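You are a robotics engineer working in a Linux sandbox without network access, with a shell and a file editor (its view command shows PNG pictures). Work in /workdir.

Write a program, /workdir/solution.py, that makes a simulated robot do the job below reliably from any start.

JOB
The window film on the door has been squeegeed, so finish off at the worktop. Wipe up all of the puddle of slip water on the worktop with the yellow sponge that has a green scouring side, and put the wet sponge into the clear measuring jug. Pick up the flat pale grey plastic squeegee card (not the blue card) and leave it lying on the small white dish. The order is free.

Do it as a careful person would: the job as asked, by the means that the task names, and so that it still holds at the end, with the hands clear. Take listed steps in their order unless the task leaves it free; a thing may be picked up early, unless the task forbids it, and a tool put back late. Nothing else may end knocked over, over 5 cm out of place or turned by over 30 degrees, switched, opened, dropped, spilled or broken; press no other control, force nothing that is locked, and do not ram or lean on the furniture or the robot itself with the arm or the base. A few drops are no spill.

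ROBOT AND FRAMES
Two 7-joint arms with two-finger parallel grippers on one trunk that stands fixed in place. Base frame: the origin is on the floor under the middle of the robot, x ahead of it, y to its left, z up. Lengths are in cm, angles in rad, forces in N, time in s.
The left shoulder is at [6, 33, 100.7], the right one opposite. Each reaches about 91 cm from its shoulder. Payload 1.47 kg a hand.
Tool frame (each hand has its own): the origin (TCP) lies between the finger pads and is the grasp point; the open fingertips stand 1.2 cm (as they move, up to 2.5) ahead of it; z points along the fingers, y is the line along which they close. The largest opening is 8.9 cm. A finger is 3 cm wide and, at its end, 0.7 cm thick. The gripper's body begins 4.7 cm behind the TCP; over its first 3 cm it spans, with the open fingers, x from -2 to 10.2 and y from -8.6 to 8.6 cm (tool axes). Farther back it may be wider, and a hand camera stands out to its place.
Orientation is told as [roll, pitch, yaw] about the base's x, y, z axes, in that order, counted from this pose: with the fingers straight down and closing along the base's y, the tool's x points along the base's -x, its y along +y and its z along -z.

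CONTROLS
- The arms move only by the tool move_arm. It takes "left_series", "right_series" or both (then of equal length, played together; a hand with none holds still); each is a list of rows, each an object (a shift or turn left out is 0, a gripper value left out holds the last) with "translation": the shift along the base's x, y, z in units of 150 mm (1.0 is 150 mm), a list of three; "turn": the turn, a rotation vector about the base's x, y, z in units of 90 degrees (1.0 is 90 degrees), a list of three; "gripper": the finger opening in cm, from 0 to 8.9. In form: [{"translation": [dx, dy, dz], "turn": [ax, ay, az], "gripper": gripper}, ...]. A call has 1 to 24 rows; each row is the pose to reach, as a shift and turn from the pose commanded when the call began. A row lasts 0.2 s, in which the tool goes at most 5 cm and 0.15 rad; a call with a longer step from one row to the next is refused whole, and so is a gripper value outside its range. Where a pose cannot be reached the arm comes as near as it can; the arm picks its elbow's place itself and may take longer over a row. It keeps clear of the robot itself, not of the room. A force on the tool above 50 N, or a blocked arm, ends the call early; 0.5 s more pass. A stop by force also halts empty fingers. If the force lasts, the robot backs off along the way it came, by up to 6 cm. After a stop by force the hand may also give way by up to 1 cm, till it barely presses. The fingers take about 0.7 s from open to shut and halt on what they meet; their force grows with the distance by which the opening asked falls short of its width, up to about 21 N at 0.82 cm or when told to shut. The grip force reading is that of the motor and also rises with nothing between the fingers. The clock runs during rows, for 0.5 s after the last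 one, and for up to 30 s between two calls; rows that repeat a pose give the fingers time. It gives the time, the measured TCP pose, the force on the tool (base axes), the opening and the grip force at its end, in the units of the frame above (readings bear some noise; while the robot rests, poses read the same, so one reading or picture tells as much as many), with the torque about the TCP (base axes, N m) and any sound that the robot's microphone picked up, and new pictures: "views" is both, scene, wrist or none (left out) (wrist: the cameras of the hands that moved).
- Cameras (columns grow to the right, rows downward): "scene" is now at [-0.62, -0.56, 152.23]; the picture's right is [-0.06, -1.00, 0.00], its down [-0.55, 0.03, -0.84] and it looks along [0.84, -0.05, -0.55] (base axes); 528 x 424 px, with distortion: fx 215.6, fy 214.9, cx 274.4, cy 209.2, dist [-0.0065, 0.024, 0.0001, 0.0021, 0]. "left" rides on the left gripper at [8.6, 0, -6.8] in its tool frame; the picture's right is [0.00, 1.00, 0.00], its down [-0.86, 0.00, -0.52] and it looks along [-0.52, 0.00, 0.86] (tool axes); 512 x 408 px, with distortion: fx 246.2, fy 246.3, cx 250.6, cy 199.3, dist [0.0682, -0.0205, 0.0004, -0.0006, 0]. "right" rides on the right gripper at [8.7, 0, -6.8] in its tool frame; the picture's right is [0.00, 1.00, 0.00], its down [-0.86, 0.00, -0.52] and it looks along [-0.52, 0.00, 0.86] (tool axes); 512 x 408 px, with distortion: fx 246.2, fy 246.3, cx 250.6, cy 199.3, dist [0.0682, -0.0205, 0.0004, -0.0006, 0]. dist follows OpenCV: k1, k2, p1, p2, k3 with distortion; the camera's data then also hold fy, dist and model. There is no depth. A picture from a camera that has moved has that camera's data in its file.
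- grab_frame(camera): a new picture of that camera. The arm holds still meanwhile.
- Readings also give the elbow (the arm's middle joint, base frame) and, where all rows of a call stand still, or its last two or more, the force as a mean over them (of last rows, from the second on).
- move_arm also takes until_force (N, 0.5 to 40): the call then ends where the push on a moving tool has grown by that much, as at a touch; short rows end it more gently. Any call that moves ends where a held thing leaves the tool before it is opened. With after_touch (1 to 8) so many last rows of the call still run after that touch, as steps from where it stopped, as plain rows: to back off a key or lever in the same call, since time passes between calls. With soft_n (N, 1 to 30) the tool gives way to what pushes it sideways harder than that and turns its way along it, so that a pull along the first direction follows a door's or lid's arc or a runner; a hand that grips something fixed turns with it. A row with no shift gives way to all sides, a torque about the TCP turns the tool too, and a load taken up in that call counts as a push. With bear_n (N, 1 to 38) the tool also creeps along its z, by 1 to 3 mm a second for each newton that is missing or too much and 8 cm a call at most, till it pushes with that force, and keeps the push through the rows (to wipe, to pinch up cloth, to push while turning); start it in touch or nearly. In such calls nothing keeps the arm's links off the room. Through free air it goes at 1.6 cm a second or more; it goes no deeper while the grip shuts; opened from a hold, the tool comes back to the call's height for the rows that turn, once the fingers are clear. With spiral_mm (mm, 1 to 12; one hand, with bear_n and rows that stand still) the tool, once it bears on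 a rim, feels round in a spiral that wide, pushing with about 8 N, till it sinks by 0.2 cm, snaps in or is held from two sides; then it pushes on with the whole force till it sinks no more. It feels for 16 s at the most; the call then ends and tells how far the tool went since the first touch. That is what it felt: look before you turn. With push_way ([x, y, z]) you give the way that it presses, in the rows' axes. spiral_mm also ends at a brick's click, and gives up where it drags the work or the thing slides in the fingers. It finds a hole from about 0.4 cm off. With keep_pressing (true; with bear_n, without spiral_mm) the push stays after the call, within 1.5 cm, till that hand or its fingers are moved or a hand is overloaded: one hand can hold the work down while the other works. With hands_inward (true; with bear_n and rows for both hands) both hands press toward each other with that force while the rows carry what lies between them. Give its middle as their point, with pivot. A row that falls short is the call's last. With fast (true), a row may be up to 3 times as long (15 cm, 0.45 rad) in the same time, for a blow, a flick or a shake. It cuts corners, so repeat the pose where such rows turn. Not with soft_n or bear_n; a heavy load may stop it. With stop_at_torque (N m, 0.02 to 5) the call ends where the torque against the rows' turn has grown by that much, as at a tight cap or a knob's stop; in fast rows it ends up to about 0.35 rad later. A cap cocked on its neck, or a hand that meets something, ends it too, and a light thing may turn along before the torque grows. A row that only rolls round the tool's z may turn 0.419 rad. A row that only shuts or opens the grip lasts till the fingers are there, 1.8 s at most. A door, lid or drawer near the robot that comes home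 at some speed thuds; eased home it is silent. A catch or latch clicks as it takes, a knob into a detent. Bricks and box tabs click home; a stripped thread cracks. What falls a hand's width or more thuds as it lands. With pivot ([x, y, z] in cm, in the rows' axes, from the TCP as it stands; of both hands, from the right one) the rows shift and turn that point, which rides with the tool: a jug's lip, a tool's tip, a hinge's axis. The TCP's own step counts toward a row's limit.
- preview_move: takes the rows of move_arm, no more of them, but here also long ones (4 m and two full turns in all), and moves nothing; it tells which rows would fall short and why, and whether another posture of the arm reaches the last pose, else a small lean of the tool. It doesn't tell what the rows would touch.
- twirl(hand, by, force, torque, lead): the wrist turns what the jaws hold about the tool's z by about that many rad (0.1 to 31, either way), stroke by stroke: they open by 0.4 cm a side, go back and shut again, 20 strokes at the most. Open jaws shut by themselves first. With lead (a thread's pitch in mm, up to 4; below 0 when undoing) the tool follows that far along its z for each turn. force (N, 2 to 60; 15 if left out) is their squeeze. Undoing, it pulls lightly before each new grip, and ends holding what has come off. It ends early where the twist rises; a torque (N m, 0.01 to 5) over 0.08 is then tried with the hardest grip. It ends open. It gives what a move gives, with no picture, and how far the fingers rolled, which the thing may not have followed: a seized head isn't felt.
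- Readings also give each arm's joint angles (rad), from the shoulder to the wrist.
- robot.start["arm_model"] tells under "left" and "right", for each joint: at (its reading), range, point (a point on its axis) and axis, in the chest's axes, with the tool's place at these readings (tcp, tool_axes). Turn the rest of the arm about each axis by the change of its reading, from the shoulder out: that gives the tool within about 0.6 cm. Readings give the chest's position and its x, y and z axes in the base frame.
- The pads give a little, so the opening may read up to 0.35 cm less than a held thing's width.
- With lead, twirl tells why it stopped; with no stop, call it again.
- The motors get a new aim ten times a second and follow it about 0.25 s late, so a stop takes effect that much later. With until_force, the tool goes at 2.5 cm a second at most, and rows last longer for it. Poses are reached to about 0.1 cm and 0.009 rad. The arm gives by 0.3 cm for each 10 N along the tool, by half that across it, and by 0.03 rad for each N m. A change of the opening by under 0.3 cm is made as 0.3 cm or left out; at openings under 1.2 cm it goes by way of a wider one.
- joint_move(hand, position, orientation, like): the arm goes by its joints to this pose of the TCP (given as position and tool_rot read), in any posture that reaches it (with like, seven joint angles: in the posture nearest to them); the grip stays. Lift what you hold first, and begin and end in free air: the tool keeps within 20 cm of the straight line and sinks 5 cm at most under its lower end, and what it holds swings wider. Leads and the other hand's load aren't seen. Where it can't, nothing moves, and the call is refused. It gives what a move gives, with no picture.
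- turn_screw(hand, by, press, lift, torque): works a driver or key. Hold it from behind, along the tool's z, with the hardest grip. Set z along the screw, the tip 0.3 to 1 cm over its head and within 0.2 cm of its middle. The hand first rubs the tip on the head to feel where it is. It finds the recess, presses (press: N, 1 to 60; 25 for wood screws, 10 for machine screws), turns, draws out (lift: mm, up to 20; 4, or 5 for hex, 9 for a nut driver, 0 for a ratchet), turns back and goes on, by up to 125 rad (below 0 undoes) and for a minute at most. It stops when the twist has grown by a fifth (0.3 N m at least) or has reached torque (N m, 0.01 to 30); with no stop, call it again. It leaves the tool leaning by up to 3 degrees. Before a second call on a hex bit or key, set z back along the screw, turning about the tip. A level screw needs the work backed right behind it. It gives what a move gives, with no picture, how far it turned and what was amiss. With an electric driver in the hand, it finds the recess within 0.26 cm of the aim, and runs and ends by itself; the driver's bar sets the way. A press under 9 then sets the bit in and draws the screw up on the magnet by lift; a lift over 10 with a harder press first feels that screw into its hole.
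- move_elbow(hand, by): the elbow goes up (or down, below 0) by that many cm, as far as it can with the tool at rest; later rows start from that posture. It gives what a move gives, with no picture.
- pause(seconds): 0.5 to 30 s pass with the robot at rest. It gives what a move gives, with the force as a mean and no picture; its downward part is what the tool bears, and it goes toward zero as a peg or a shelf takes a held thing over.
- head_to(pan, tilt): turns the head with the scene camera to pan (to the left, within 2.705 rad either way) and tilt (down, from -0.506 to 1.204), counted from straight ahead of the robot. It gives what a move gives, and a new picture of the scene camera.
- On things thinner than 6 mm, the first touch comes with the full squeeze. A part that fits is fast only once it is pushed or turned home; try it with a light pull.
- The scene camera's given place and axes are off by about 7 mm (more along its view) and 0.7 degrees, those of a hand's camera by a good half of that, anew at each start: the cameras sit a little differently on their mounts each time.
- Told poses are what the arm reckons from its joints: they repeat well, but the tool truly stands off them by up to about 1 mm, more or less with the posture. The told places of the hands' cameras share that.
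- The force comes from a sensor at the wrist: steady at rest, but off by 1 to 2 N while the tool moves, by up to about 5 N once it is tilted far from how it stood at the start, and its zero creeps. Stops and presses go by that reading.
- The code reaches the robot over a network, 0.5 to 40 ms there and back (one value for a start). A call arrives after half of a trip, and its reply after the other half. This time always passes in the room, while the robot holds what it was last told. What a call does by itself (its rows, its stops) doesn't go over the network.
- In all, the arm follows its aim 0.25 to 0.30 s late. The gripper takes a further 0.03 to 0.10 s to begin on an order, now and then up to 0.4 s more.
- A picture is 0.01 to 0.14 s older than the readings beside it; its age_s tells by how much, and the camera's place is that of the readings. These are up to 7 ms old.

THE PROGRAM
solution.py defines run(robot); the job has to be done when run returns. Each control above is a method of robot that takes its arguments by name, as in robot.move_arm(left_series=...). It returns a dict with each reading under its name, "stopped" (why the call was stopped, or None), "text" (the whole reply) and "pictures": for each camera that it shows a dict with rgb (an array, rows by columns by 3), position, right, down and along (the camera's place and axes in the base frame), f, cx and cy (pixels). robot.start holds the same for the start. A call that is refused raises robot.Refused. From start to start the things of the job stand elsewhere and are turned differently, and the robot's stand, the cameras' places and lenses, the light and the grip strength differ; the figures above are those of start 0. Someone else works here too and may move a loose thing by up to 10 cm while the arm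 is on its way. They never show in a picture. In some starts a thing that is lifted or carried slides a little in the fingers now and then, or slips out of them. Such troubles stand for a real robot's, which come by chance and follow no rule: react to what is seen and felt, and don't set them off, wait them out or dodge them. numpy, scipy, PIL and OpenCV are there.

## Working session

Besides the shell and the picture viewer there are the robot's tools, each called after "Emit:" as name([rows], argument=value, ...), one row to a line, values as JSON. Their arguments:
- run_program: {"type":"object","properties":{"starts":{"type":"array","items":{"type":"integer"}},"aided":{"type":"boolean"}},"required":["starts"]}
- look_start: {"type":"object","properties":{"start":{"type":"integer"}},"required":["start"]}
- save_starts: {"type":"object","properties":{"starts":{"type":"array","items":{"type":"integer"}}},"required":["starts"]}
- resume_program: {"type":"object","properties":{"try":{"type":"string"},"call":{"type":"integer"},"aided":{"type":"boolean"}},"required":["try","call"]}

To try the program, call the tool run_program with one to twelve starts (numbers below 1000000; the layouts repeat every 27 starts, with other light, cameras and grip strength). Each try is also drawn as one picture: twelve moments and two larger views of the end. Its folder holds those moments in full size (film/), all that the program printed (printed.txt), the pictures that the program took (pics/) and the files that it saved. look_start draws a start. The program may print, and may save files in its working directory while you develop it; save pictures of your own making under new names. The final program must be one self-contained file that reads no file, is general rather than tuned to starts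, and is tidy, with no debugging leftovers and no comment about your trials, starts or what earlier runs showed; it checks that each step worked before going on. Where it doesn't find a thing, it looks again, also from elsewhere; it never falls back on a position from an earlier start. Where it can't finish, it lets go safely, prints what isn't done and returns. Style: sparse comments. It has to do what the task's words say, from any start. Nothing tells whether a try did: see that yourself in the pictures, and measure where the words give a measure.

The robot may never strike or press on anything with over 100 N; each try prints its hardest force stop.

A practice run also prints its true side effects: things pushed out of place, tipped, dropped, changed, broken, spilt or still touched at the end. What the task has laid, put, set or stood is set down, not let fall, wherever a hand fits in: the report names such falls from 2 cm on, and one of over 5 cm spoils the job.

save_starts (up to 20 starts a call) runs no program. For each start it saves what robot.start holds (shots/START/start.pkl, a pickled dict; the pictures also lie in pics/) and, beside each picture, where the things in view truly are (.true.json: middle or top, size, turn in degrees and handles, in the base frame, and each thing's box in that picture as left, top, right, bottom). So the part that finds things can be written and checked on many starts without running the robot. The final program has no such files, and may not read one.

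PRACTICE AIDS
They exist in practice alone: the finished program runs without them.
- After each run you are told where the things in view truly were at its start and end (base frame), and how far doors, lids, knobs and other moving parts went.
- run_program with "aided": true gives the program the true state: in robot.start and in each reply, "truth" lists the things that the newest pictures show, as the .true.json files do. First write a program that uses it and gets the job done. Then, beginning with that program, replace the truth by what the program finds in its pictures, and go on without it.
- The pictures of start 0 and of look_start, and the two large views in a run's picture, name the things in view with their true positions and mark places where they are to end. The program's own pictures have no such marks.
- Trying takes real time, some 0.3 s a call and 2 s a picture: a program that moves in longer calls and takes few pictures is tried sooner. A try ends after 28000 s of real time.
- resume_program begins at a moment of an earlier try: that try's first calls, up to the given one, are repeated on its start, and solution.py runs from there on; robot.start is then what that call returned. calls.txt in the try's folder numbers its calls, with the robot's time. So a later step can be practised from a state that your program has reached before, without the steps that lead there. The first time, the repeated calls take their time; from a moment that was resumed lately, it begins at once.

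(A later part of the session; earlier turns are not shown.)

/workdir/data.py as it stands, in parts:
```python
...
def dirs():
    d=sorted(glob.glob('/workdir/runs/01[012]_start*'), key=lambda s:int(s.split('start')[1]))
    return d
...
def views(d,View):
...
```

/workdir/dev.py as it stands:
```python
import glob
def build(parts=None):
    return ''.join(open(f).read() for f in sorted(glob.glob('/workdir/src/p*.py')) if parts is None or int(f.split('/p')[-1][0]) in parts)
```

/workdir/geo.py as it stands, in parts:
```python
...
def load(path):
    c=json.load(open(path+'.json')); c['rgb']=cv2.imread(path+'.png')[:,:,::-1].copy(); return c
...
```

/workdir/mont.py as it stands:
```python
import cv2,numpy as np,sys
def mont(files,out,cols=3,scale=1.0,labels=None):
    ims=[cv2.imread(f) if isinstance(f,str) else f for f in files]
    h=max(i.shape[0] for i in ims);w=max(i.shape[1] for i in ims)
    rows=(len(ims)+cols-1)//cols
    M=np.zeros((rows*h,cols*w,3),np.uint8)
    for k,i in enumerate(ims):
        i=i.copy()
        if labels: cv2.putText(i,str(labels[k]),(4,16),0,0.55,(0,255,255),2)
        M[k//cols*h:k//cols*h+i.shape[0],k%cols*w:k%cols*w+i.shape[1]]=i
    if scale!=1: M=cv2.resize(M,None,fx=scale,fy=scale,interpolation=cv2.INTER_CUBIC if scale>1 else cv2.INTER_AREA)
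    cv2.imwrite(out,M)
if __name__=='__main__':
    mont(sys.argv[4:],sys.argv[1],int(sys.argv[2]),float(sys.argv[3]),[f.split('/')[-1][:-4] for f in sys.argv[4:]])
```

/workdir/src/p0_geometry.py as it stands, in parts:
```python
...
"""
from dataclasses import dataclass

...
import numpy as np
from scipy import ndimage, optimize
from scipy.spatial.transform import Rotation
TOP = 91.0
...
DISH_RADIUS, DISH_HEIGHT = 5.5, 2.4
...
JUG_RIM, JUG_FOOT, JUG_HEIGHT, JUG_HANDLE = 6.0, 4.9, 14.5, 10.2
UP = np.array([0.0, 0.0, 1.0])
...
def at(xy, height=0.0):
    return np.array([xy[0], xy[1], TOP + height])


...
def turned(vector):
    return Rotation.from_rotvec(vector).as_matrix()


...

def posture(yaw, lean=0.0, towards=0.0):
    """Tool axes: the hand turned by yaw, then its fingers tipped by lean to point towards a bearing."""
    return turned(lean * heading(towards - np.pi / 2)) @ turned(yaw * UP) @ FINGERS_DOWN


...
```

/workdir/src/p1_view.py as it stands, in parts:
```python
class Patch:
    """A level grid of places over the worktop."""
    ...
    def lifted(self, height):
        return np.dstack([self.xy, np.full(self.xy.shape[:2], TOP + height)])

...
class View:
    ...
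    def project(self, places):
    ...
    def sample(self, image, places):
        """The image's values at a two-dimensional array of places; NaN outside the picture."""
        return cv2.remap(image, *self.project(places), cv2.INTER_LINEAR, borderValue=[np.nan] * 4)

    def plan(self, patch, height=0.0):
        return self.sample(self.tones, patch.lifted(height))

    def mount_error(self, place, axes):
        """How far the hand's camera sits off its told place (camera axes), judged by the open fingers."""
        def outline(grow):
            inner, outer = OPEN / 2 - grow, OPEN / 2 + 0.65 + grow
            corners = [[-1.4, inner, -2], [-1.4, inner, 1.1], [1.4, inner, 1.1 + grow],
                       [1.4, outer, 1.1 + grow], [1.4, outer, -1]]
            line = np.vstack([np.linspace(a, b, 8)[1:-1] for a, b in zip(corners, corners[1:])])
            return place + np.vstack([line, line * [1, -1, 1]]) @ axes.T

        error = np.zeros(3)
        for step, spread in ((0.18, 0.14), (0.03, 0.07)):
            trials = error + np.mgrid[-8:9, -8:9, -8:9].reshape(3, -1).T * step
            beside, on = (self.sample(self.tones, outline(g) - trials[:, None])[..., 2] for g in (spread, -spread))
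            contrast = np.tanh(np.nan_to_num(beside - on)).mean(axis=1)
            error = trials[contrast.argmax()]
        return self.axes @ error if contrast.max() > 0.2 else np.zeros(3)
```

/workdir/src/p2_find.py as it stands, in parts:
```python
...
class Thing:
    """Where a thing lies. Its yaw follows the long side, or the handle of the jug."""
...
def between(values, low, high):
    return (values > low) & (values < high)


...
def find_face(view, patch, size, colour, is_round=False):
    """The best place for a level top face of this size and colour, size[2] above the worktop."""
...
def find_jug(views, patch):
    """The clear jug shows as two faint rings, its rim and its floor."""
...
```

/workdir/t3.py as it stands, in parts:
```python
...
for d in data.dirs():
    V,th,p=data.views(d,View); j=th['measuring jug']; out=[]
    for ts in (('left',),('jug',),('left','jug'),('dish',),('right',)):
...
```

View /workdir/view/a.png

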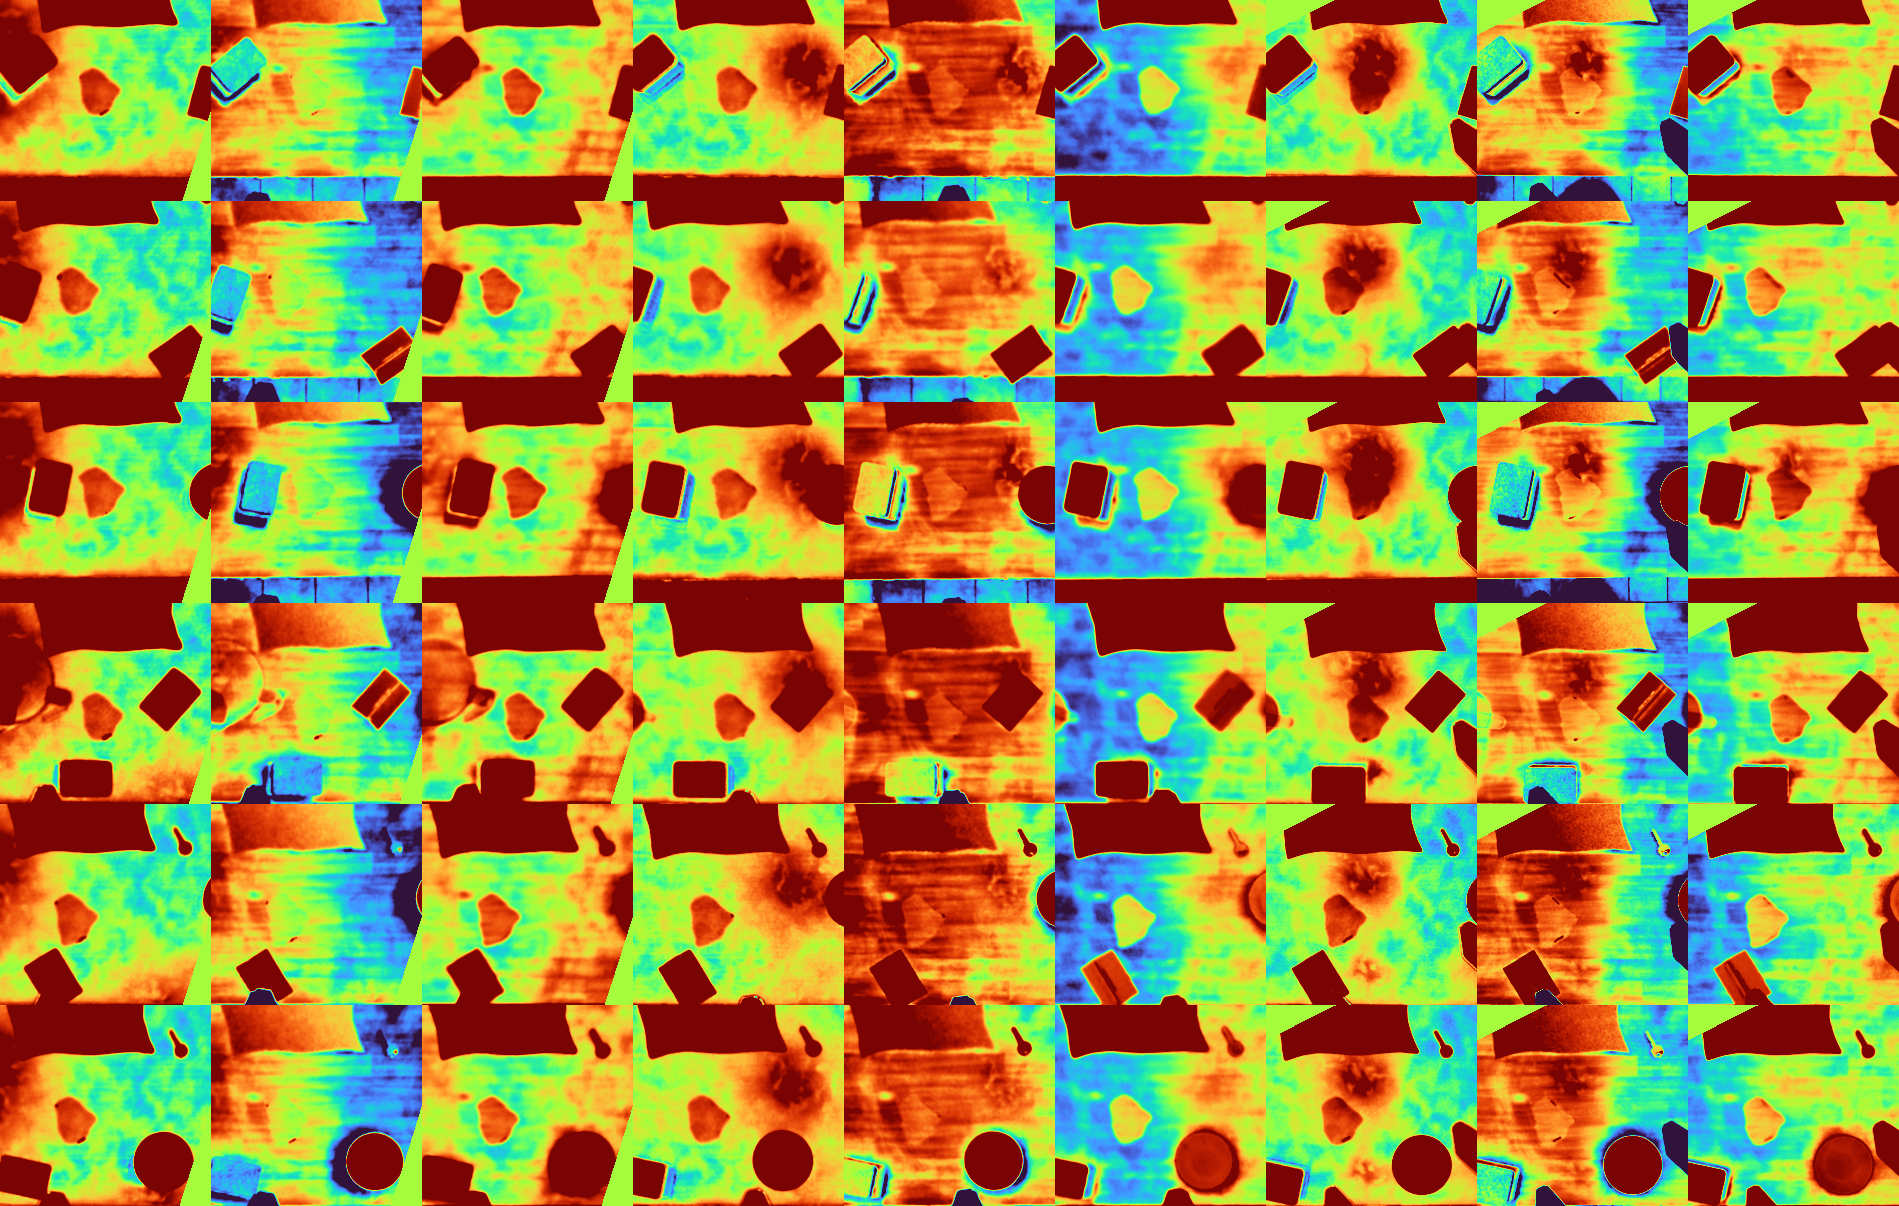

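```bash
cd /workdir && cat >> src/p2_find.py <<'E'


def find_water(views, patch, least):
    """Wet patches of at least this area, sharpest and largest first, each as the places it covers.

    Water pales the wood a little in every view; glare does so in one view only.
    """
    pale = np.fmin.reduce([view.plan(patch)[..., 0] for view in views])
    pale = cv2.GaussianBlur(pale, (0, 0), 0.2 / patch.step)
    covered = ndimage.binary_dilation(~(pale < 0.45), iterations=round(0.8 / patch.step))
    pale = np.where(covered, 0, pale).astype(np.float32)
    shade = np.clip(pale * 200 + 128, 0, 255).astype(np.uint8)
    excess = pale - (cv2.medianBlur(shade, 2 * round(10 / patch.step) + 1) - 128.0) / 200
    labels, count = ndimage.label(ndimage.binary_opening((excess > 0.11) & ~covered, iterations=round(0.4 / patch.step)))
    found = []
    for label in range(1, count + 1):
        wet = labels == label
        area = wet.sum() * patch.step ** 2
        if area >= least:
            shore = ndimage.binary_dilation(wet, iterations=round(0.8 / patch.step)) & ~wet & ~covered
            contrast = np.median(excess[wet]) - np.median(excess[shore]) if shore.any() else 0.0
            found.append((contrast, area, patch.xy[wet]))
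    return found
E
cat > src/p3_room.py <<'E'


class Room:
    """What stands on the worktop: the things of the job by their shapes, the rest as columns."""
    LEVELS = np.arange(0.75, 34, 1.5)

    def __init__(self):
        self.patch = Patch((33, -78), (108, 84), 1.5)
        self.solid = np.ones((len(self.LEVELS),) + self.patch.xy.shape[:2], bool)
        self.things = {}
        self.edge = None

    def carve(self, view):
        """Whatever lies in front of bare wood or flat cloth is free."""
        pale, green = view.tones[..., 0], view.tones[..., 1]
        flat = ((pale < 0.36) & (np.abs(green) < 0.12)) | ((pale > 1.15) & between(green, 0.1, 0.3))
        flat = ndimage.binary_erosion(flat).astype(np.float32)
        for solid, level in zip(self.solid, self.LEVELS):
            solid &= ~(view.sample(flat, self.patch.lifted(level)) > 0.9)

    def find_edge(self, views):
        patch = Patch((33, -50), (62, 50), 0.5)
        wood = np.any([view.plan(patch)[..., 0] < 0.3 for view in views], axis=0)
        first = patch.xy[ndimage.binary_opening(wood, iterations=2).argmax(axis=0), 0, 0]
        self.edge = stats.siegelslopes(first, patch.xy[0, :, 1])[:2]

    def inland(self, xy):
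        return xy[..., 0] - np.polyval(self.edge, xy[..., 1])

    def note(self, name, thing):
        self.things[name] = thing
        distance = spatial.cKDTree(self.shape(name)[:, :2]).query(self.patch.xy)[0]
        self.solid[:, distance < 2.0] = False

    def shape(self, name):
        thing = self.things[name]
        points = box(thing.size) + thing.size[2] / 2 * UP
        radius = np.hypot(points[:, 0], points[:, 1])
        if name == "dish":
            points = points[radius <= DISH_RADIUS]
        if name == "jug":
            wall = JUG_FOOT + (JUG_RIM - JUG_FOOT) * points[:, 2] / JUG_HEIGHT
            handle = box((JUG_HANDLE - JUG_RIM, 2.0, 10.0)) + [(JUG_HANDLE + JUG_RIM) / 2, 0, 8.0]
            spout = box((1.2, 2.0, 1.0)) + [-JUG_RIM - 0.6, 0, JUG_HEIGHT - 0.5]
            points = np.vstack([points[radius <= wall + 0.2], handle, spout])
        return at(thing.xy) + points @ turned(thing.yaw * UP).T

    def columns(self):
        standing = np.logical_and.accumulate(self.solid) & (self.inland(self.patch.xy) > 2.0)
        return ndimage.binary_opening(standing, np.ones((1, 2, 2)))

    def gauge(self, ignore=()):
        """A function that tells the free space around spheres (x, y, z, radius), the worktop counting less."""
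        standing = self.columns()
        tall = self.LEVELS > 18
        standing[tall] = ndimage.binary_dilation(standing[tall], np.ones((1, 3, 3)), iterations=2)
        cloud = [self.patch.lifted(level + 0.5)[here] for level, here in zip(self.LEVELS, standing)]
        tree = spatial.cKDTree(np.vstack(cloud + [self.shape(name) for name in self.things if name not in ignore]))

        def gap(spheres):
            around = tree.query(spheres[..., :3], distance_upper_bound=16)[0]
            return (np.minimum(around, spheres[..., 2] - TOP + 2.5) - spheres[..., 3]).min(axis=-1)
        return gap
E
python3 - <<'E'
import re
s=open('src/p0_geometry.py').read()
s=s.replace("from scipy import ndimage, optimize","from scipy import ndimage, optimize, spatial, stats")
s=s.replace('''def posture(''','''def box(size, spacing=1.0):
    """Points that fill a box around the origin."""
    sides = [np.linspace(-side / 2, side / 2, int(np.ceil(side / spacing)) + 1) for side in size]
    return np.stack(np.meshgrid(*sides), -1).reshape(-1, 3)


def posture(''')
open('src/p0_geometry.py','w').write(s)
E
cat > t4.py <<'E'
import dev, data, mont, time
exec(dev.build())
BENCH=Patch((40,-72),(100,68),0.4)
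ims=[]
for d in data.dirs():
    V,th,p=data.views(d,View); j=th['measuring jug']; out=[]
    room=Room(); room.find_edge([V['left'],V['right']])
    for t in ('s_left','s_right','left','right','jug'): room.carve(V[t])
    room.note('jug',find_jug([V['jug']],Patch.around(j['axis'],9,.25))[0])
    room.note('card',find_face(V['right'],BENCH,(10,7.2,.3),is_pale))
    room.note('dish',find_face(V['right'],BENCH,(11,11,2.3),is_pale,True))
    room.note('sponge',find_face(V['left'],BENCH,(9,6,3.2),is_sponge))
    H=room.columns().sum(0)*1.5
    im=cv2.applyColorMap((H*7).astype('u1'),cv2.COLORMAP_TURBO); im[H==0]=(60,60,60); im[room.inland(room.patch.xy)<0]=0
    im=cv2.resize(im,None,fx=4,fy=4,interpolation=cv2.INTER_NEAREST)
    def put(P,c):
        k=((P[:,:2]-[33,-78])/1.5*4+2).astype(int); im[k[:,0],k[:,1]]=c
    for n in room.things: put(room.shape(n),(255,255,255))
    W=find_water([V['left'],V['right']],Patch((40,-72),(100,68),0.25),3)
    for c,a,P in sorted(W,key=lambda w:-w[0]): 
        put(P,(255,255,0) if c>.12 else (255,0,255)); out.append(f'{c:.2f}/{a:.0f}({P[:,0].mean():.0f},{P[:,1].mean():.0f})')
    print(d[-2:],np.round(room.edge,2),*out[:5])
    ims.append(im[::-1,::-1])
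mont.mont(ims,'view/a.png',4,1,range(27,54))
E
time python3 t4.py
```

```text
27 [ 0. 48.] 0.37/57(44,43) 0.34/22(82,23) 0.31/40(45,-43) 0.30/99(45,5) 0.30/4(85,-31)
28 [ 0. 53.] 0.39/6(80,15) 0.37/8(41,-9) 0.35/31(51,45) 0.31/58(50,-39) 0.29/218(48,1)
29 [ 0. 53.] 0.35/19(52,44) 0.31/166(48,4) 0.30/178(50,-30) 0.25/29(65,21) 0.23/75(50,-59)
30 [-0. 48.] 0.34/74(44,6) 0.32/25(44,46) 0.29/64(44,-11) 0.26/78(44,-26) 0.25/15(64,18)
31 [ 0. 53.] 0.37/53(47,45) 0.35/16(67,22) 0.25/101(51,-37) 0.23/65(51,-58) 0.21/3(91,-22)
32 [ 0.  47.5] 0.35/38(44,44) 0.34/26(44,-42) 0.33/66(44,6) 0.31/3(86,-31) 0.27/152(45,-20)
33 [ 0. 53.] 0.32/149(49,39) 0.30/37(71,14) 0.29/48(51,-43) 0.27/13(52,22) 0.20/72(51,-59)
34 [ 0. 48.] 0.34/71(44,9) 0.27/5(87,-21) 0.25/24(47,-21) 0.19/5(58,47) 0.19/51(45,-63)
35 [ 0. 48.] 0.34/44(44,-42) 0.31/99(45,4) 0.25/131(46,-21) 0.23/4(69,50) 0.17/56(65,-2)
36 [ 0.   48.32] 0.31/80(45,7) 0.26/100(45,-24) 0.22/3(78,-26) 0.22/4(48,-33) 0.19/55(67,19)
37 [-0. 48.] 0.36/47(44,44) 0.31/91(45,6) 0.30/40(45,-43) 0.27/4(86,-26) 0.26/121(45,-16)
38 [ 0. 48.] 0.36/50(44,44) 0.33/91(45,8) 0.30/7(47,-33) 0.29/3(79,-26) 0.23/165(44,-18)
39 [ 0. 48.] 0.35/64(44,7) 0.22/5(82,-22) 0.19/102(47,-22) 0.19/4(48,47) 0.17/52(65,-2)
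40 [ 0. 48.] 0.34/28(44,47) 0.32/33(45,-43) 0.32/75(44,9) 0.25/118(44,-18) 0.25/4(82,-17)
41 [-0. 48.] 0.34/69(45,6) 0.26/86(44,-27) 0.22/3(48,46) 0.21/19(47,-8) 0.17/55(65,-7)
42 [ 0. 48.] 0.35/72(44,8) 0.35/48(45,-42) 0.28/57(45,-24) 0.27/5(89,-26) 0.21/16(65,44)
43 [ 0. 48.] 0.34/81(45,9) 0.18/88(72,54) 0.17/72(44,-65) 0.17/49(65,3) 0.15/27(87,62)
44 [-0. 53.] 0.37/3(41,-24) 0.35/24(52,45) 0.29/284(49,-7) 0.22/4(87,-23) 0.20/4(53,-32)
45 [ 0. 48.] 0.35/38(44,-42) 0.35/55(44,45) 0.31/102(45,8) 0.27/4(82,-22) 0.23/129(46,-16)
46 [ 0. 48.] 0.36/44(44,44) 0.30/7(72,20) 0.29/4(78,-26) 0.27/14(51,44) 0.27/240(45,-9)
47 [-0.  52.5] 0.36/23(51,44) 0.33/248(48,-4) 0.32/43(50,-42) 0.26/4(86,-27) 0.21/72(50,-58)
48 [-0. 53.] 0.35/90(49,-40) 0.32/97(47,8) 0.27/106(50,-19) 0.26/4(91,-26) 0.24/4(53,46)
49 [ 0. 48.] 0.31/91(46,40) 0.25/4(82,-17) 0.22/97(46,12) 0.19/140(45,-17) 0.19/4(80,39)
50 [ 0. 48.] 0.34/81(45,7) 0.33/28(44,-42) 0.32/15(70,23) 0.28/98(45,-25) 0.27/5(47,46)
51 [ 0. 48.] 0.33/52(45,7) 0.31/101(46,-20) 0.19/107(47,-64) 0.19/3(79,-26) 0.17/55(65,-2)
52 [ 0.  47.5] 0.36/41(45,44) 0.31/43(45,-44) 0.31/66(45,6) 0.25/3(87,-31) 0.24/128(45,-18)
53 [-0. 48.] 0.35/42(45,10) 0.26/3(82,-17) 0.19/51(45,-63) 0.17/54(65,3) 0.15/4(68,38)
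real	0m30.029s
user	0m28.165s
sys	0m1.565s
```

View /workdir/view/a.png

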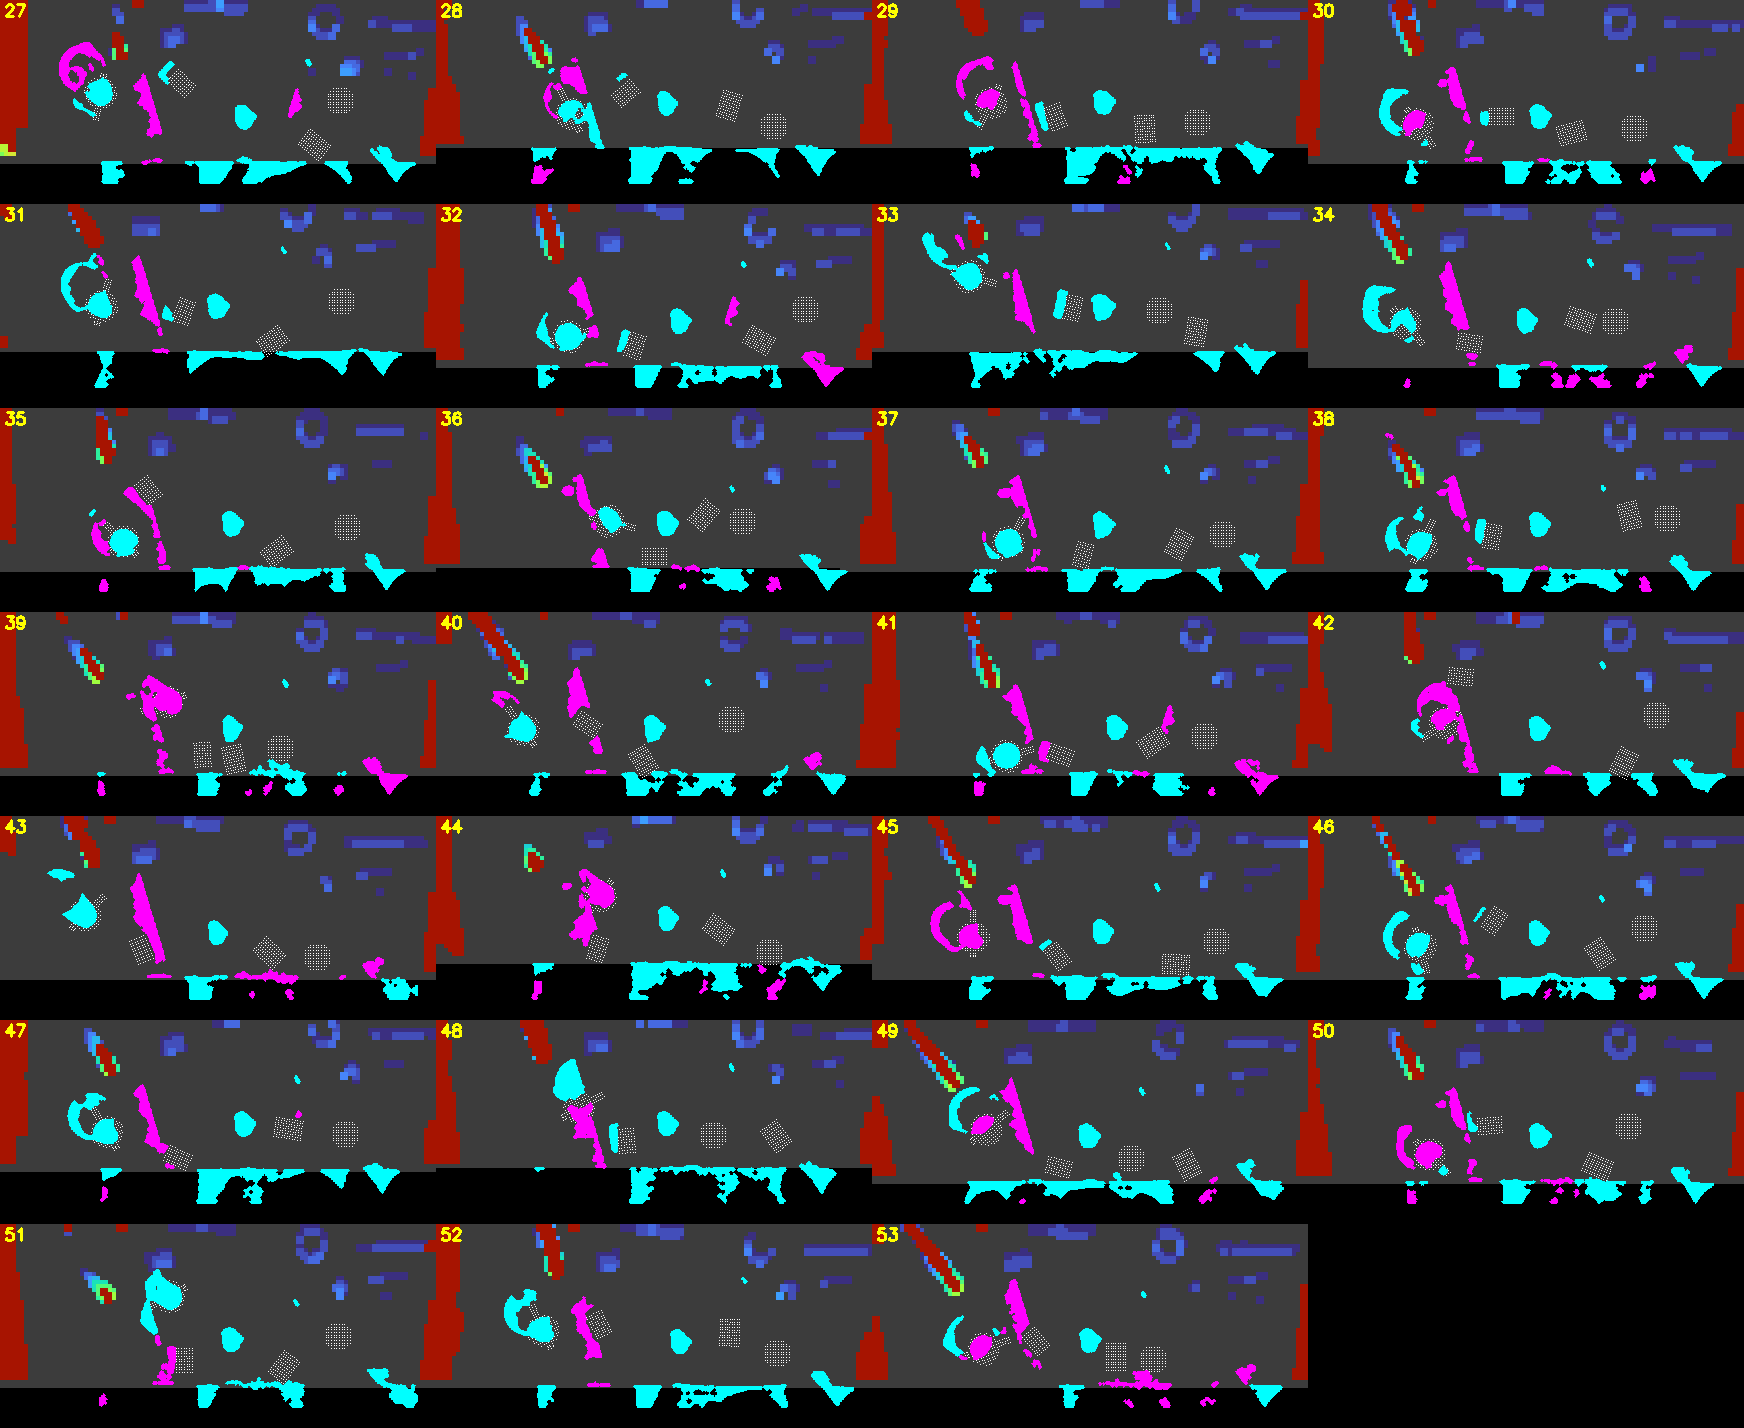

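```bash
cd /workdir && python3 - <<'E'
s=open('src/p2_find.py').read()
i=s.index('def find_water')
s=s[:i]+'''def find_water(views, patch, bare):
    """The places of the wet patches on the bare part of a patch, the largest first.

    Water pales the wood a little, with a sharp shore, in every view; glare does so in one view only.
    """
    def cells(length):
        return max(1, round(length / patch.step))

    pale = cv2.GaussianBlur(np.fmin.reduce([view.plan(patch)[..., 0] for view in views]), (0, 0), 0.2 / patch.step)
    bare = bare & ndimage.binary_erosion(pale < 0.45, iterations=cells(0.8), border_value=1)
    shade = np.clip(np.where(bare, pale, 0) * 200 + 128, 0, 255).astype(np.uint8)
    excess = (shade - cv2.medianBlur(shade, 2 * cells(10) + 1).astype(float)) / 200
    labels, count = ndimage.label(ndimage.binary_opening(excess > 0.1, iterations=cells(0.4)))
    found = []
    for wet in (labels == label for label in range(1, count + 1)):
        shore = ndimage.binary_dilation(wet, iterations=cells(0.8)) & ~wet
        contrast = np.median(excess[wet]) - np.median(excess[shore])
        if wet.sum() * patch.step ** 2 > 1.0 and bare[shore].mean() > 0.7 and contrast > 0.11:
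            found.append(patch.xy[wet])
    return sorted(found, key=len, reverse=True)
'''
open('src/p2_find.py','w').write(s)
s=open('src/p3_room.py').read()
s=s.replace('''    def columns(self):''','''    def bare(self, patch):
        """Where the worktop is seen without the jug on it."""
        away = np.linalg.norm(patch.xy - self.things["jug"].xy, axis=-1) > JUG_RIM + 1
        return away & (self.inland(patch.xy) > 1.0)

    def columns(self):''')
open('src/p3_room.py','w').write(s)
E
cat > t5.py <<'E'
import dev, data, mont, time
exec(dev.build())
for d in data.dirs():
    V,th,p=data.views(d,View); j=th['measuring jug']; out=[]
    room=Room(); room.find_edge([V['left'],V['right']])
    room.things['jug']=Thing(j['axis'],0,(12,12,14.5))
    P=Patch((40,-72),(100,68),0.25)
    for ts in (('s_left','s_right','left','right'),('left','right'),('right',)):
        for W in find_water([V[t] for t in ts],P,room.bare(P))[:4]:
            out.append(f'{len(W)/16:.0f}({W[:,0].mean():.0f},{W[:,1].mean():.0f})')
        out.append('|')
    print(d[-2:],*out)
E
time python3 t5.py
```

```text
27 51(65,-7) 22(82,23) 22(89,-69) 21(83,50) | 205(84,54) 54(65,-7) 25(89,-68) 22(82,23) | 54(65,-7) 25(89,-68) 4(85,-31) |
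28 73(74,40) 50(70,-2) 30(94,-64) 5(76,19) | 50(70,-2) 40(59,26) 31(94,-64) 4(85,-70) | 53(70,-2) 31(94,-64) 4(85,-70) |
29 119(78,48) 55(70,-2) 33(93,-64) 9(68,21) | 125(80,47) 56(70,-2) 33(93,-64) 30(65,21) | 53(70,-2) 33(93,-64) 5(94,-26) 4(85,-69) |
30 93(70,52) 55(65,-2) 29(89,-64) 12(66,18) | 143(68,52) 54(65,-2) 32(89,-64) 4(81,-70) | 54(65,-2) 32(89,-64) 4(81,-70) |
31 124(80,55) 57(70,3) 34(94,-59) 5(85,-64) | 127(79,56) 58(70,3) 34(94,-59) 6(87,47) | 54(70,3) 34(94,-59) 5(85,-64) |
32 55(66,41) 54(65,-7) 24(88,-68) 21(58,14) | 187(68,36) 54(65,-7) 27(88,-68) 22(57,14) | 54(65,-7) 27(88,-68) 3(86,-31) |
33 128(91,58) 63(70,-2) 31(72,14) 31(95,-64) | 139(91,57) 64(70,-2) 32(95,-64) 13(88,42) | 59(70,-2) 32(95,-64) 4(93,-26) 4(86,-70) |
34 111(72,57) 54(65,3) 29(89,-59) 14(62,28) | 171(70,58) 53(65,3) 32(89,-59) 5(87,-21) | 53(65,3) 32(89,-59) 4(80,-65) |
35 48(65,-2) 29(89,-64) 3(90,44) 2(85,-28) | 57(65,-2) 31(89,-64) 4(81,-70) 4(69,50) | 54(65,-2) 31(89,-64) 4(81,-70) 2(89,-26) |
36 55(65,-2) 31(89,-64) 8(72,25) 6(78,-27) | 57(65,-2) 31(89,-64) 3(78,-26) | 55(65,-2) 31(89,-64) |
37 58(65,-2) 32(89,-64) 4(81,-70) | 154(69,28) 58(65,-2) 32(89,-64) 6(85,-26) | 58(65,-2) 32(89,-64) 4(81,-70) 1(87,-26) |
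38 55(65,-2) 30(88,-64) 3(78,-26) 2(80,-70) | 54(65,-2) 30(88,-64) 3(79,-26) | 54(65,-2) 30(88,-64) |
39 53(65,-2) 17(82,27) 5(82,-22) 2(80,-70) | 53(65,-2) 5(82,-22) 1(93,19) | 58(65,-3) |
40 119(74,62) 58(65,3) 26(89,-59) 9(85,53) | 107(71,59) 91(78,32) 58(65,3) 31(89,-59) | 59(65,3) 31(89,-59) 4(80,-65) |
41 53(65,-7) 6(79,-32) | 109(70,29) 56(65,-7) 27(88,-68) | 55(65,-7) 27(88,-68) |
42 51(65,-2) 38(75,37) 31(89,-64) 5(89,-26) | 56(65,-2) 33(89,-64) 18(65,44) 5(89,-26) | 54(65,-2) 33(89,-64) 4(80,-69) 4(89,-26) |
43 120(82,62) 50(65,3) 28(88,-59) 5(85,-22) | 161(70,30) 49(65,3) 36(86,61) 32(88,-59) | 55(65,3) 32(88,-59) 5(80,-64) |
44 49(70,-2) 41(63,28) 32(94,-65) 5(87,-23) | 52(70,-2) 33(94,-65) 4(85,-70) 4(87,-23) | 53(70,-2) 33(94,-65) 4(85,-70) |
45 139(72,55) 55(65,-2) 32(89,-64) 8(61,19) | 176(69,56) 54(65,-2) 32(89,-64) 10(60,20) | 54(65,-2) 32(89,-64) 4(80,-69) |
46 54(65,-2) 3(97,54) | 129(64,51) 53(65,-2) 32(89,-64) 4(78,-26) | 54(65,-2) 32(89,-64) |
47 56(70,-7) 22(93,-68) 9(60,23) 7(99,-37) | 56(70,-7) 27(93,-68) 4(86,-27) | 55(70,-7) 27(93,-68) |
48 109(86,35) 53(70,-2) 25(94,-65) 23(66,18) | 109(86,35) 53(70,-2) 33(94,-64) 31(65,18) | 54(70,-2) 33(94,-64) 5(85,-69) 4(92,-26) |
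49 135(75,50) 56(65,3) 4(82,-17) 4(83,-35) | 154(72,31) 130(75,51) 56(65,3) 4(82,-17) | 55(65,3) |
50 69(65,47) 55(65,-2) 27(88,-64) 3(84,-27) | 104(62,47) 56(65,-2) 30(89,-64) 8(52,34) | 54(65,-2) 30(89,-64) 4(80,-70) |
51 55(65,-2) 32(90,-64) 27(95,48) | 118(78,29) 56(65,-2) 32(90,-64) 3(79,-26) | 53(65,-2) 32(90,-64) |
52 52(65,-7) 25(88,-68) 8(86,-32) 5(85,55) | 52(65,-7) 27(88,-68) 3(87,-31) | 55(65,-7) 27(88,-68) 4(88,-31) |
53 54(65,3) 9(70,28) 5(82,-17) 4(80,-64) | 122(67,52) 54(65,3) 33(89,-59) 4(82,-17) | 56(65,3) 33(89,-59) |
real	0m11.115s
user	0m10.677s
sys	0m1.056s
```

```bash
cd /workdir && python3 - <<'E'
s=open('src/p2_find.py').read()
s=s.replace('''        contrast = np.median(excess[wet]) - np.median(excess[shore])
''','''        brink = wet & ~ndimage.binary_erosion(wet, iterations=cells(0.8))
        contrast = np.median(excess[brink]) - np.median(excess[shore])
''').replace("contrast > 0.11","contrast > 0.09").replace("found.append(patch.xy[wet])","found.append(patch.xy[wet]); DBG[len(found[-1])]=contrast")
open('src/p2_find.py','w').write(s)
s=open('src/p1_view.py').read()
s=s.replace('''    def mount_error''','''    def without(self, spheres):
        """The same view with what lies behind these spheres (x, y, z, radius) left blank."""
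        mask = np.zeros(self.tones.shape[:2], np.uint8)
        depths = (spheres[:, :3] - self.origin) @ self.axes[2]
        for column, row, radius, depth in zip(*self.project(spheres[:, :3]), spheres[:, 3], depths):
            if depth > 2 * radius and column != -9:
                cv2.circle(mask, (round(column), round(row)), round(1.2 * self.focus[0] * radius / depth), 1, -1)
        view = copy.copy(self)
        view.tones = np.where(mask[..., None], np.nan, self.tones).astype(np.float32)
        return view

    def mount_error''')
open('src/p1_view.py','w').write(s)
s=open('src/p0_geometry.py').read()
s=s.replace("from dataclasses","import copy\nfrom dataclasses")
s=s.replace('''def posture(''','''def balls(points, radius):
    return np.column_stack([points, np.full(len(points), radius)])


def posture(''')
open('src/p0_geometry.py','w').write(s)
E
cat > t5.py <<'E'
import dev, data, mont, time
exec(dev.build())
DBG={}
for d in data.dirs():
    V,th,p=data.views(d,View); j=th['measuring jug']; out=[]
    room=Room(); room.find_edge([V['left'],V['right']])
    room.things['jug']=Thing(j['axis'],np.radians(j['yaw']),(12,12,14.5))
    P=Patch((42,-40),(92,62),0.25)
    for t in ('s_left','s_right','left','right'): V[t]=V[t].without(balls(room.shape('jug'),0.9))
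    for ts in (('s_left','s_right','left','right'),('left','right'),('right',)):
        for W in find_water([V[t] for t in ts],P,room.bare(P))[:4]:
            out.append(f'{len(W)/16:.0f}({W[:,0].mean():.0f},{W[:,1].mean():.0f}){DBG[len(W)]:.2f}')
        out.append('|')
    print(d[-2:],*out)
E
time python3 t5.py
```

```text
27 51(65,-7)0.14 23(82,22)0.24 4(85,-31)0.23 | 54(65,-7)0.13 22(82,22)0.26 4(85,-31)0.28 | 54(65,-7)0.12 4(85,-31)0.28 |
28 50(70,-2)0.12 5(76,19)0.11 1(82,-26)0.13 | 50(70,-2)0.12 29(58,25)0.10 2(82,-26)0.11 | 53(70,-2)0.12 |
29 55(70,-2)0.12 9(68,21)0.12 3(91,-28)0.11 | 160(70,29)0.15 56(70,-2)0.13 30(65,21)0.21 4(91,-28)0.11 | 53(70,-2)0.12 |
30 55(65,-2)0.13 12(66,18)0.10 3(90,43)0.23 2(87,-27)0.13 | 54(65,-2)0.13 | 54(65,-2)0.14 |
31 57(70,3)0.11 3(91,-22)0.18 | 58(70,3)0.12 3(91,-22)0.18 | 54(70,3)0.13 |
32 54(65,-7)0.14 21(58,14)0.14 3(85,-32)0.18 | 54(65,-7)0.14 50(76,31)0.17 22(57,14)0.13 4(86,-31)0.26 | 54(65,-7)0.12 3(86,-31)0.29 |
33 63(70,-2)0.11 31(72,14)0.17 | 64(70,-2)0.11 | 59(70,-2)0.10 |
34 54(65,3)0.14 14(62,28)0.12 5(87,-21)0.24 1(88,50)0.10 | 53(65,3)0.13 5(87,-21)0.24 | 53(65,3)0.14 |
35 48(65,-2)0.13 3(90,44)0.23 2(85,-28)0.15 | 144(66,30)0.10 57(65,-2)0.13 | 54(65,-2)0.13 2(89,-26)0.26 |
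36 56(65,-2)0.11 23(80,30)0.18 6(78,-27)0.18 2(50,-4)0.12 | 58(65,-2)0.12 3(78,-26)0.22 | 55(65,-2)0.13 |
37 58(65,-2)0.14 12(84,-27)0.15 2(86,-39)0.11 | 58(65,-2)0.14 5(85,-26)0.23 | 58(65,-2)0.13 1(87,-26)0.28 |
38 55(65,-2)0.14 3(78,-26)0.16 | 54(65,-2)0.13 3(79,-26)0.23 | 54(65,-2)0.13 |
39 53(65,-2)0.13 5(82,-22)0.17 3(59,13)0.10 1(63,-24)0.09 | 53(65,-2)0.13 5(82,-22)0.19 | 58(65,-3)0.12 |
40 58(65,3)0.13 8(85,53)0.23 4(82,-17)0.19 2(61,24)0.11 | 58(65,3)0.14 4(82,-17)0.23 | 59(65,3)0.14 |
41 53(65,-7)0.12 6(79,-32)0.13 | 106(72,30)0.14 56(65,-7)0.14 | 55(65,-7)0.12 |
42 51(65,-2)0.13 5(89,-26)0.16 | 56(65,-2)0.13 5(89,-26)0.22 | 54(65,-2)0.12 4(89,-26)0.26 |
43 50(65,3)0.14 5(85,-22)0.16 3(82,-35)0.16 | 161(70,30)0.11 49(65,3)0.14 | 55(65,3)0.14 |
44 49(70,-2)0.15 41(63,28)0.18 5(87,-23)0.16 | 52(70,-2)0.13 4(87,-23)0.20 | 53(70,-2)0.12 |
45 55(65,-2)0.12 8(61,19)0.20 5(82,-23)0.18 | 54(65,-2)0.12 10(60,20)0.17 4(82,-22)0.25 | 54(65,-2)0.12 |
46 54(65,-2)0.14 2(84,-39)0.10 | 53(65,-2)0.14 4(78,-26)0.26 | 54(65,-2)0.12 |
47 56(70,-7)0.13 9(60,23)0.14 5(84,-29)0.18 2(90,42)0.17 | 56(70,-7)0.14 4(86,-27)0.23 | 55(70,-7)0.11 |
48 53(70,-2)0.14 23(66,18)0.12 8(89,-27)0.17 7(90,-39)0.20 | 53(70,-2)0.14 30(65,18)0.19 4(91,-26)0.25 | 54(70,-2)0.12 3(91,-26)0.30 |
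49 56(65,3)0.12 4(82,-17)0.22 4(83,-35)0.18 | 92(66,29)0.13 56(65,3)0.12 4(82,-17)0.23 4(86,32)0.11 | 55(65,3)0.12 |
50 55(65,-2)0.13 2(84,-27)0.19 | 56(65,-2)0.13 3(86,-27)0.22 | 54(65,-2)0.14 |
51 55(65,-2)0.13 2(78,-27)0.11 | 56(65,-2)0.14 3(79,-26)0.19 | 53(65,-2)0.13 |
52 52(65,-7)0.14 8(86,-32)0.13 | 52(65,-7)0.14 3(88,-31)0.22 | 55(65,-7)0.12 4(88,-31)0.27 |
53 54(65,3)0.14 9(70,28)0.11 5(82,-17)0.19 | 158(73,30)0.10 54(65,3)0.14 4(82,-17)0.22 | 56(65,3)0.13 |
real	0m10.028s
user	0m9.438s
sys	0m0.990s
```

```bash
cd /workdir && python3 - <<'E'
import pickle, numpy as np
s=pickle.load(open('shots/0/start.pkl','rb'))
print(s.keys()); print(np.round(s['arm_model']['left']['range'],2)); print(np.round(s['arm_model']['left']['point'],1))
E
python3 mont.py view/a.png 3 1.0 runs/009_start3/pics/{120_right,126_left,127_left,131_left}.png runs/008_start3/pics/{067_left,091_right}.png; ls runs/005_start3/pics/*.png | tr '\n' ' '; tail -30 runs/009_start3/printed.txt
```

```text
dict_keys(['stopped', 'text', 'clock', 'left_position', 'left_tool_rot', 'left_contact_force', 'left_torque', 'left_opening', 'left_grasp_force', 'left_joint angles', 'left_elbow', 'right_position', 'right_tool_rot', 'right_contact_force', 'right_torque', 'right_opening', 'right_grasp_force', 'right_joint angles', 'right_elbow', 'chest position', 'chest axes', 'head pan, tilt', 'pictures', 'arm_model'])
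[[-3.05  3.05]
 [-2.02  2.06]
 [-3.05  3.05]
 [-0.05  3.16]
 [-3.05  3.05]
 [-1.66  3.11]
 [-3.05  3.05]]
[[ 6.  33.   0. ]
 [ 6.  33.   0. ]
 [-1.8 23.7 26.7]
 [ 1.6 27.  28.8]
 [23.1 46.6 48.6]
 [23.1 46.6 48.6]
 [28.6 51.8 38.9]]
runs/005_start3/pics/039_right.png runs/005_start3/pics/040_right.png runs/005_start3/pics/041_right.png runs/005_start3/pics/041_scene.png runs/005_start3/pics/042_right.png runs/005_start3/pics/043_right.png runs/005_start3/pics/046_right.png runs/005_start3/pics/051_left.png runs/005_start3/pics/058_left.png runs/005_start3/pics/058_scene.png runs/005_start3/pics/061_left.png runs/005_start3/pics/061_scene.png runs/005_start3/pics/063_left.png runs/005_start3/pics/063_scene.png runs/005_start3/pics/066_right.png w 134.3 [63.57, 2.01, 94.12] [0.005, 0.904, 2.688] F [-0.9, -2.8, 4.8] T [0.0, 0.08, -0.03] open 4.8 5.0 None
w 135.5 [61.39, 3.93, 94.13] [-0.002, 0.909, 2.691] F [2.6, -1.8, 4.2] T [-0.03, -0.01, -0.04] open 4.8 4.9 None
w 137.9 [57.76, -3.07, 94.14] [-0.009, 0.904, 2.693] F [1.2, 2.2, 4.5] T [0.13, -0.01, 0.03] open 4.8 5.2 None
w 139.2 [60.12, -4.99, 94.14] [-0.003, 0.906, 2.686] F [-1.8, 1.9, 4.9] T [0.08, 0.09, -0.02] open 4.8 6.3 None
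w 141.6 [63.74, 2.04, 94.2] [0.01, 0.911, 2.695] F [-0.3, -1.6, 4.2] T [-0.01, 0.11, -0.08] open 4.8 5.5 None
w 142.8 [66.53, 1.34, 94.12] [0.007, 0.906, 2.695] F [-2.7, 0.6, 5.3] T [0.07, 0.1, -0.01] open 4.84 6.2 None
w 145.2 [63.42, -5.8, 94.17] [-0.007, 0.909, 2.69] F [1.5, 2.9, 4.2] T [0.08, 0.0, -0.03] open 4.8 5.9 None
w 146.6 [60.31, -5.06, 94.14] [-0.003, 0.913, 2.688] F [3.4, -0.7, 4.0] T [0.02, -0.01, -0.05] open 4.8 5.1 None
w 148.9 [63.49, 2.1, 94.18] [0.0, 0.907, 2.69] F [-0.5, -2.2, 4.1] T [-0.03, 0.05, -0.05] open 4.8 5.3 None
w 150.1 [61.42, 3.87, 94.13] [-0.002, 0.909, 2.691] F [3.1, -1.7, 4.5] T [-0.01, -0.01, -0.04] open 4.8 4.7 None
    {'name': 'sponge', 'centre': [64.6, 2.3, 92.6], 'corners': [[61.3, 6.6, 93.5], [59.3, 2.3, 93.4], [67.4, -2.4, 91.6], [70.0, 3.1, 91.6]], 'top_z': 94.4}
    {'name': 'sponge', 'centre': [64.8, -2.4, 94.7], 'corners': [[62.2, 2.2, 93.8], [59.6, -3.2, 93.8], [67.7, -7.0, 95.7], [70.2, -1.6, 95.7]], 'top_z': 96.5}
    {'name': 'sponge', 'centre': [63.1, 11.6, 98.0], 'corners': [[60.4, 16.2, 97.0], [57.8, 10.8, 97.0], [65.8, 6.9, 99.2], [68.4, 12.3, 99.2]], 'top_z': 99.8}
    {'name': 'sponge', 'centre': [55.3, 24.0, 112.4], 'corners': [[55.3, 27.7, 109.2], [51.8, 22.4, 109.5], [55.2, 20.6, 116.6], [58.5, 25.6, 116.5]], 'top_z': 117.4}
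[-1.033, -0.471, 0.822, 1.906, 0.733, 1.272, 2.196]
hover 169.6 [60.7, 43.63, 115.37] [0.0, -0.487, -0.218] F [0.7, -0.7, -0.4] T [0.08, 0.09, 0.04] open 4.76 4.1 None
    {'name': 'sponge', 'centre': [62.3, 43.2, 111.8], 'corners': [[60.8, 46.7, 108.6], [59.7, 40.5, 108.9], [63.6, 40.0, 116.0], [64.6, 45.9, 115.9]], 'top_z': 116.8}
[-1.321, -0.108, 0.988, 1.733, 0.38, 1.066, 2.491]
in 172.6 [60.61, 43.67, 109.16] [0.0, -0.487, -0.218] F [0.8, 0.4, -0.1] T [-0.03, 0.13, -0.02] open 4.76 3.9 None
    {'name': 'sponge', 'centre': [62.2, 43.3, 105.6], 'corners': [[60.8, 46.7, 102.4], [59.6, 40.5, 102.7], [63.5, 40.1, 109.8], [64.5, 45.9, 109.7]], 'top_z': 110.6}
in 177.5 [60.71, 43.65, 103.49] [0.0, -0.487, -0.218] F [1.1, 0.5, 0.3] T [-0.03, 0.14, -0.01] open 4.76 3.2 stopped in row 21 (left hand): the force on the tool changed by as much as was asked; the commanded pose now lies on the row's line, as far along as the tool got
    {'name': 'sponge', 'centre': [62.3, 43.3, 99.9], 'corners': [[60.8, 46.7, 96.8], [59.7, 40.5, 97.0], [63.6, 40.1, 104.1], [64.6, 45.9, 104.0]], 'top_z': 104.9}
    {'name': 'measuring jug', 'centre': [60.6, 42.7, 98.3], 'yaw': -146.0, 'tilt': 0, 'foot_top_z': [91.0, 105.6]}
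open 180.3 [60.68, 43.64, 104.22] [0.002, -0.487, -0.21] F [0.8, 0.6, 2.4] T [0.0, 0.06, -0.01] open 6.44 0.0 None
, 1.0, 0.0], [0.0, 0.0, 1.0]]
head pan, tilt: [0.066, 0.513]
    {'name': 'sponge', 'centre': [61.5, 43.5, 96.2], 'corners': [[60.4, 46.8, 99.6], [59.4, 40.6, 99.4], [62.6, 40.1, 92.9], [63.5, 46.3, 92.8]], 'top_z': 100.9}
    {'name': 'measuring jug', 'centre': [60.6, 42.7, 98.3], 'yaw': -146.0, 'tilt': 1, 'foot_top_z': [90.9, 105.6]}
    {'name': 'sponge', 'centre': [61.5, 43.5, 96.1], 'corners': [[60.5, 46.9, 99.5], [59.5, 40.6, 99.4], [62.6, 40.1, 92.9], [63.6, 46.3, 92.7]], 'top_z': 100.9}
    {'name': 'measuring jug', 'centre': [60.7, 42.7, 98.2], 'yaw': -146.0, 'tilt': 0, 'foot_top_z': [91.0, 105.5]}
```

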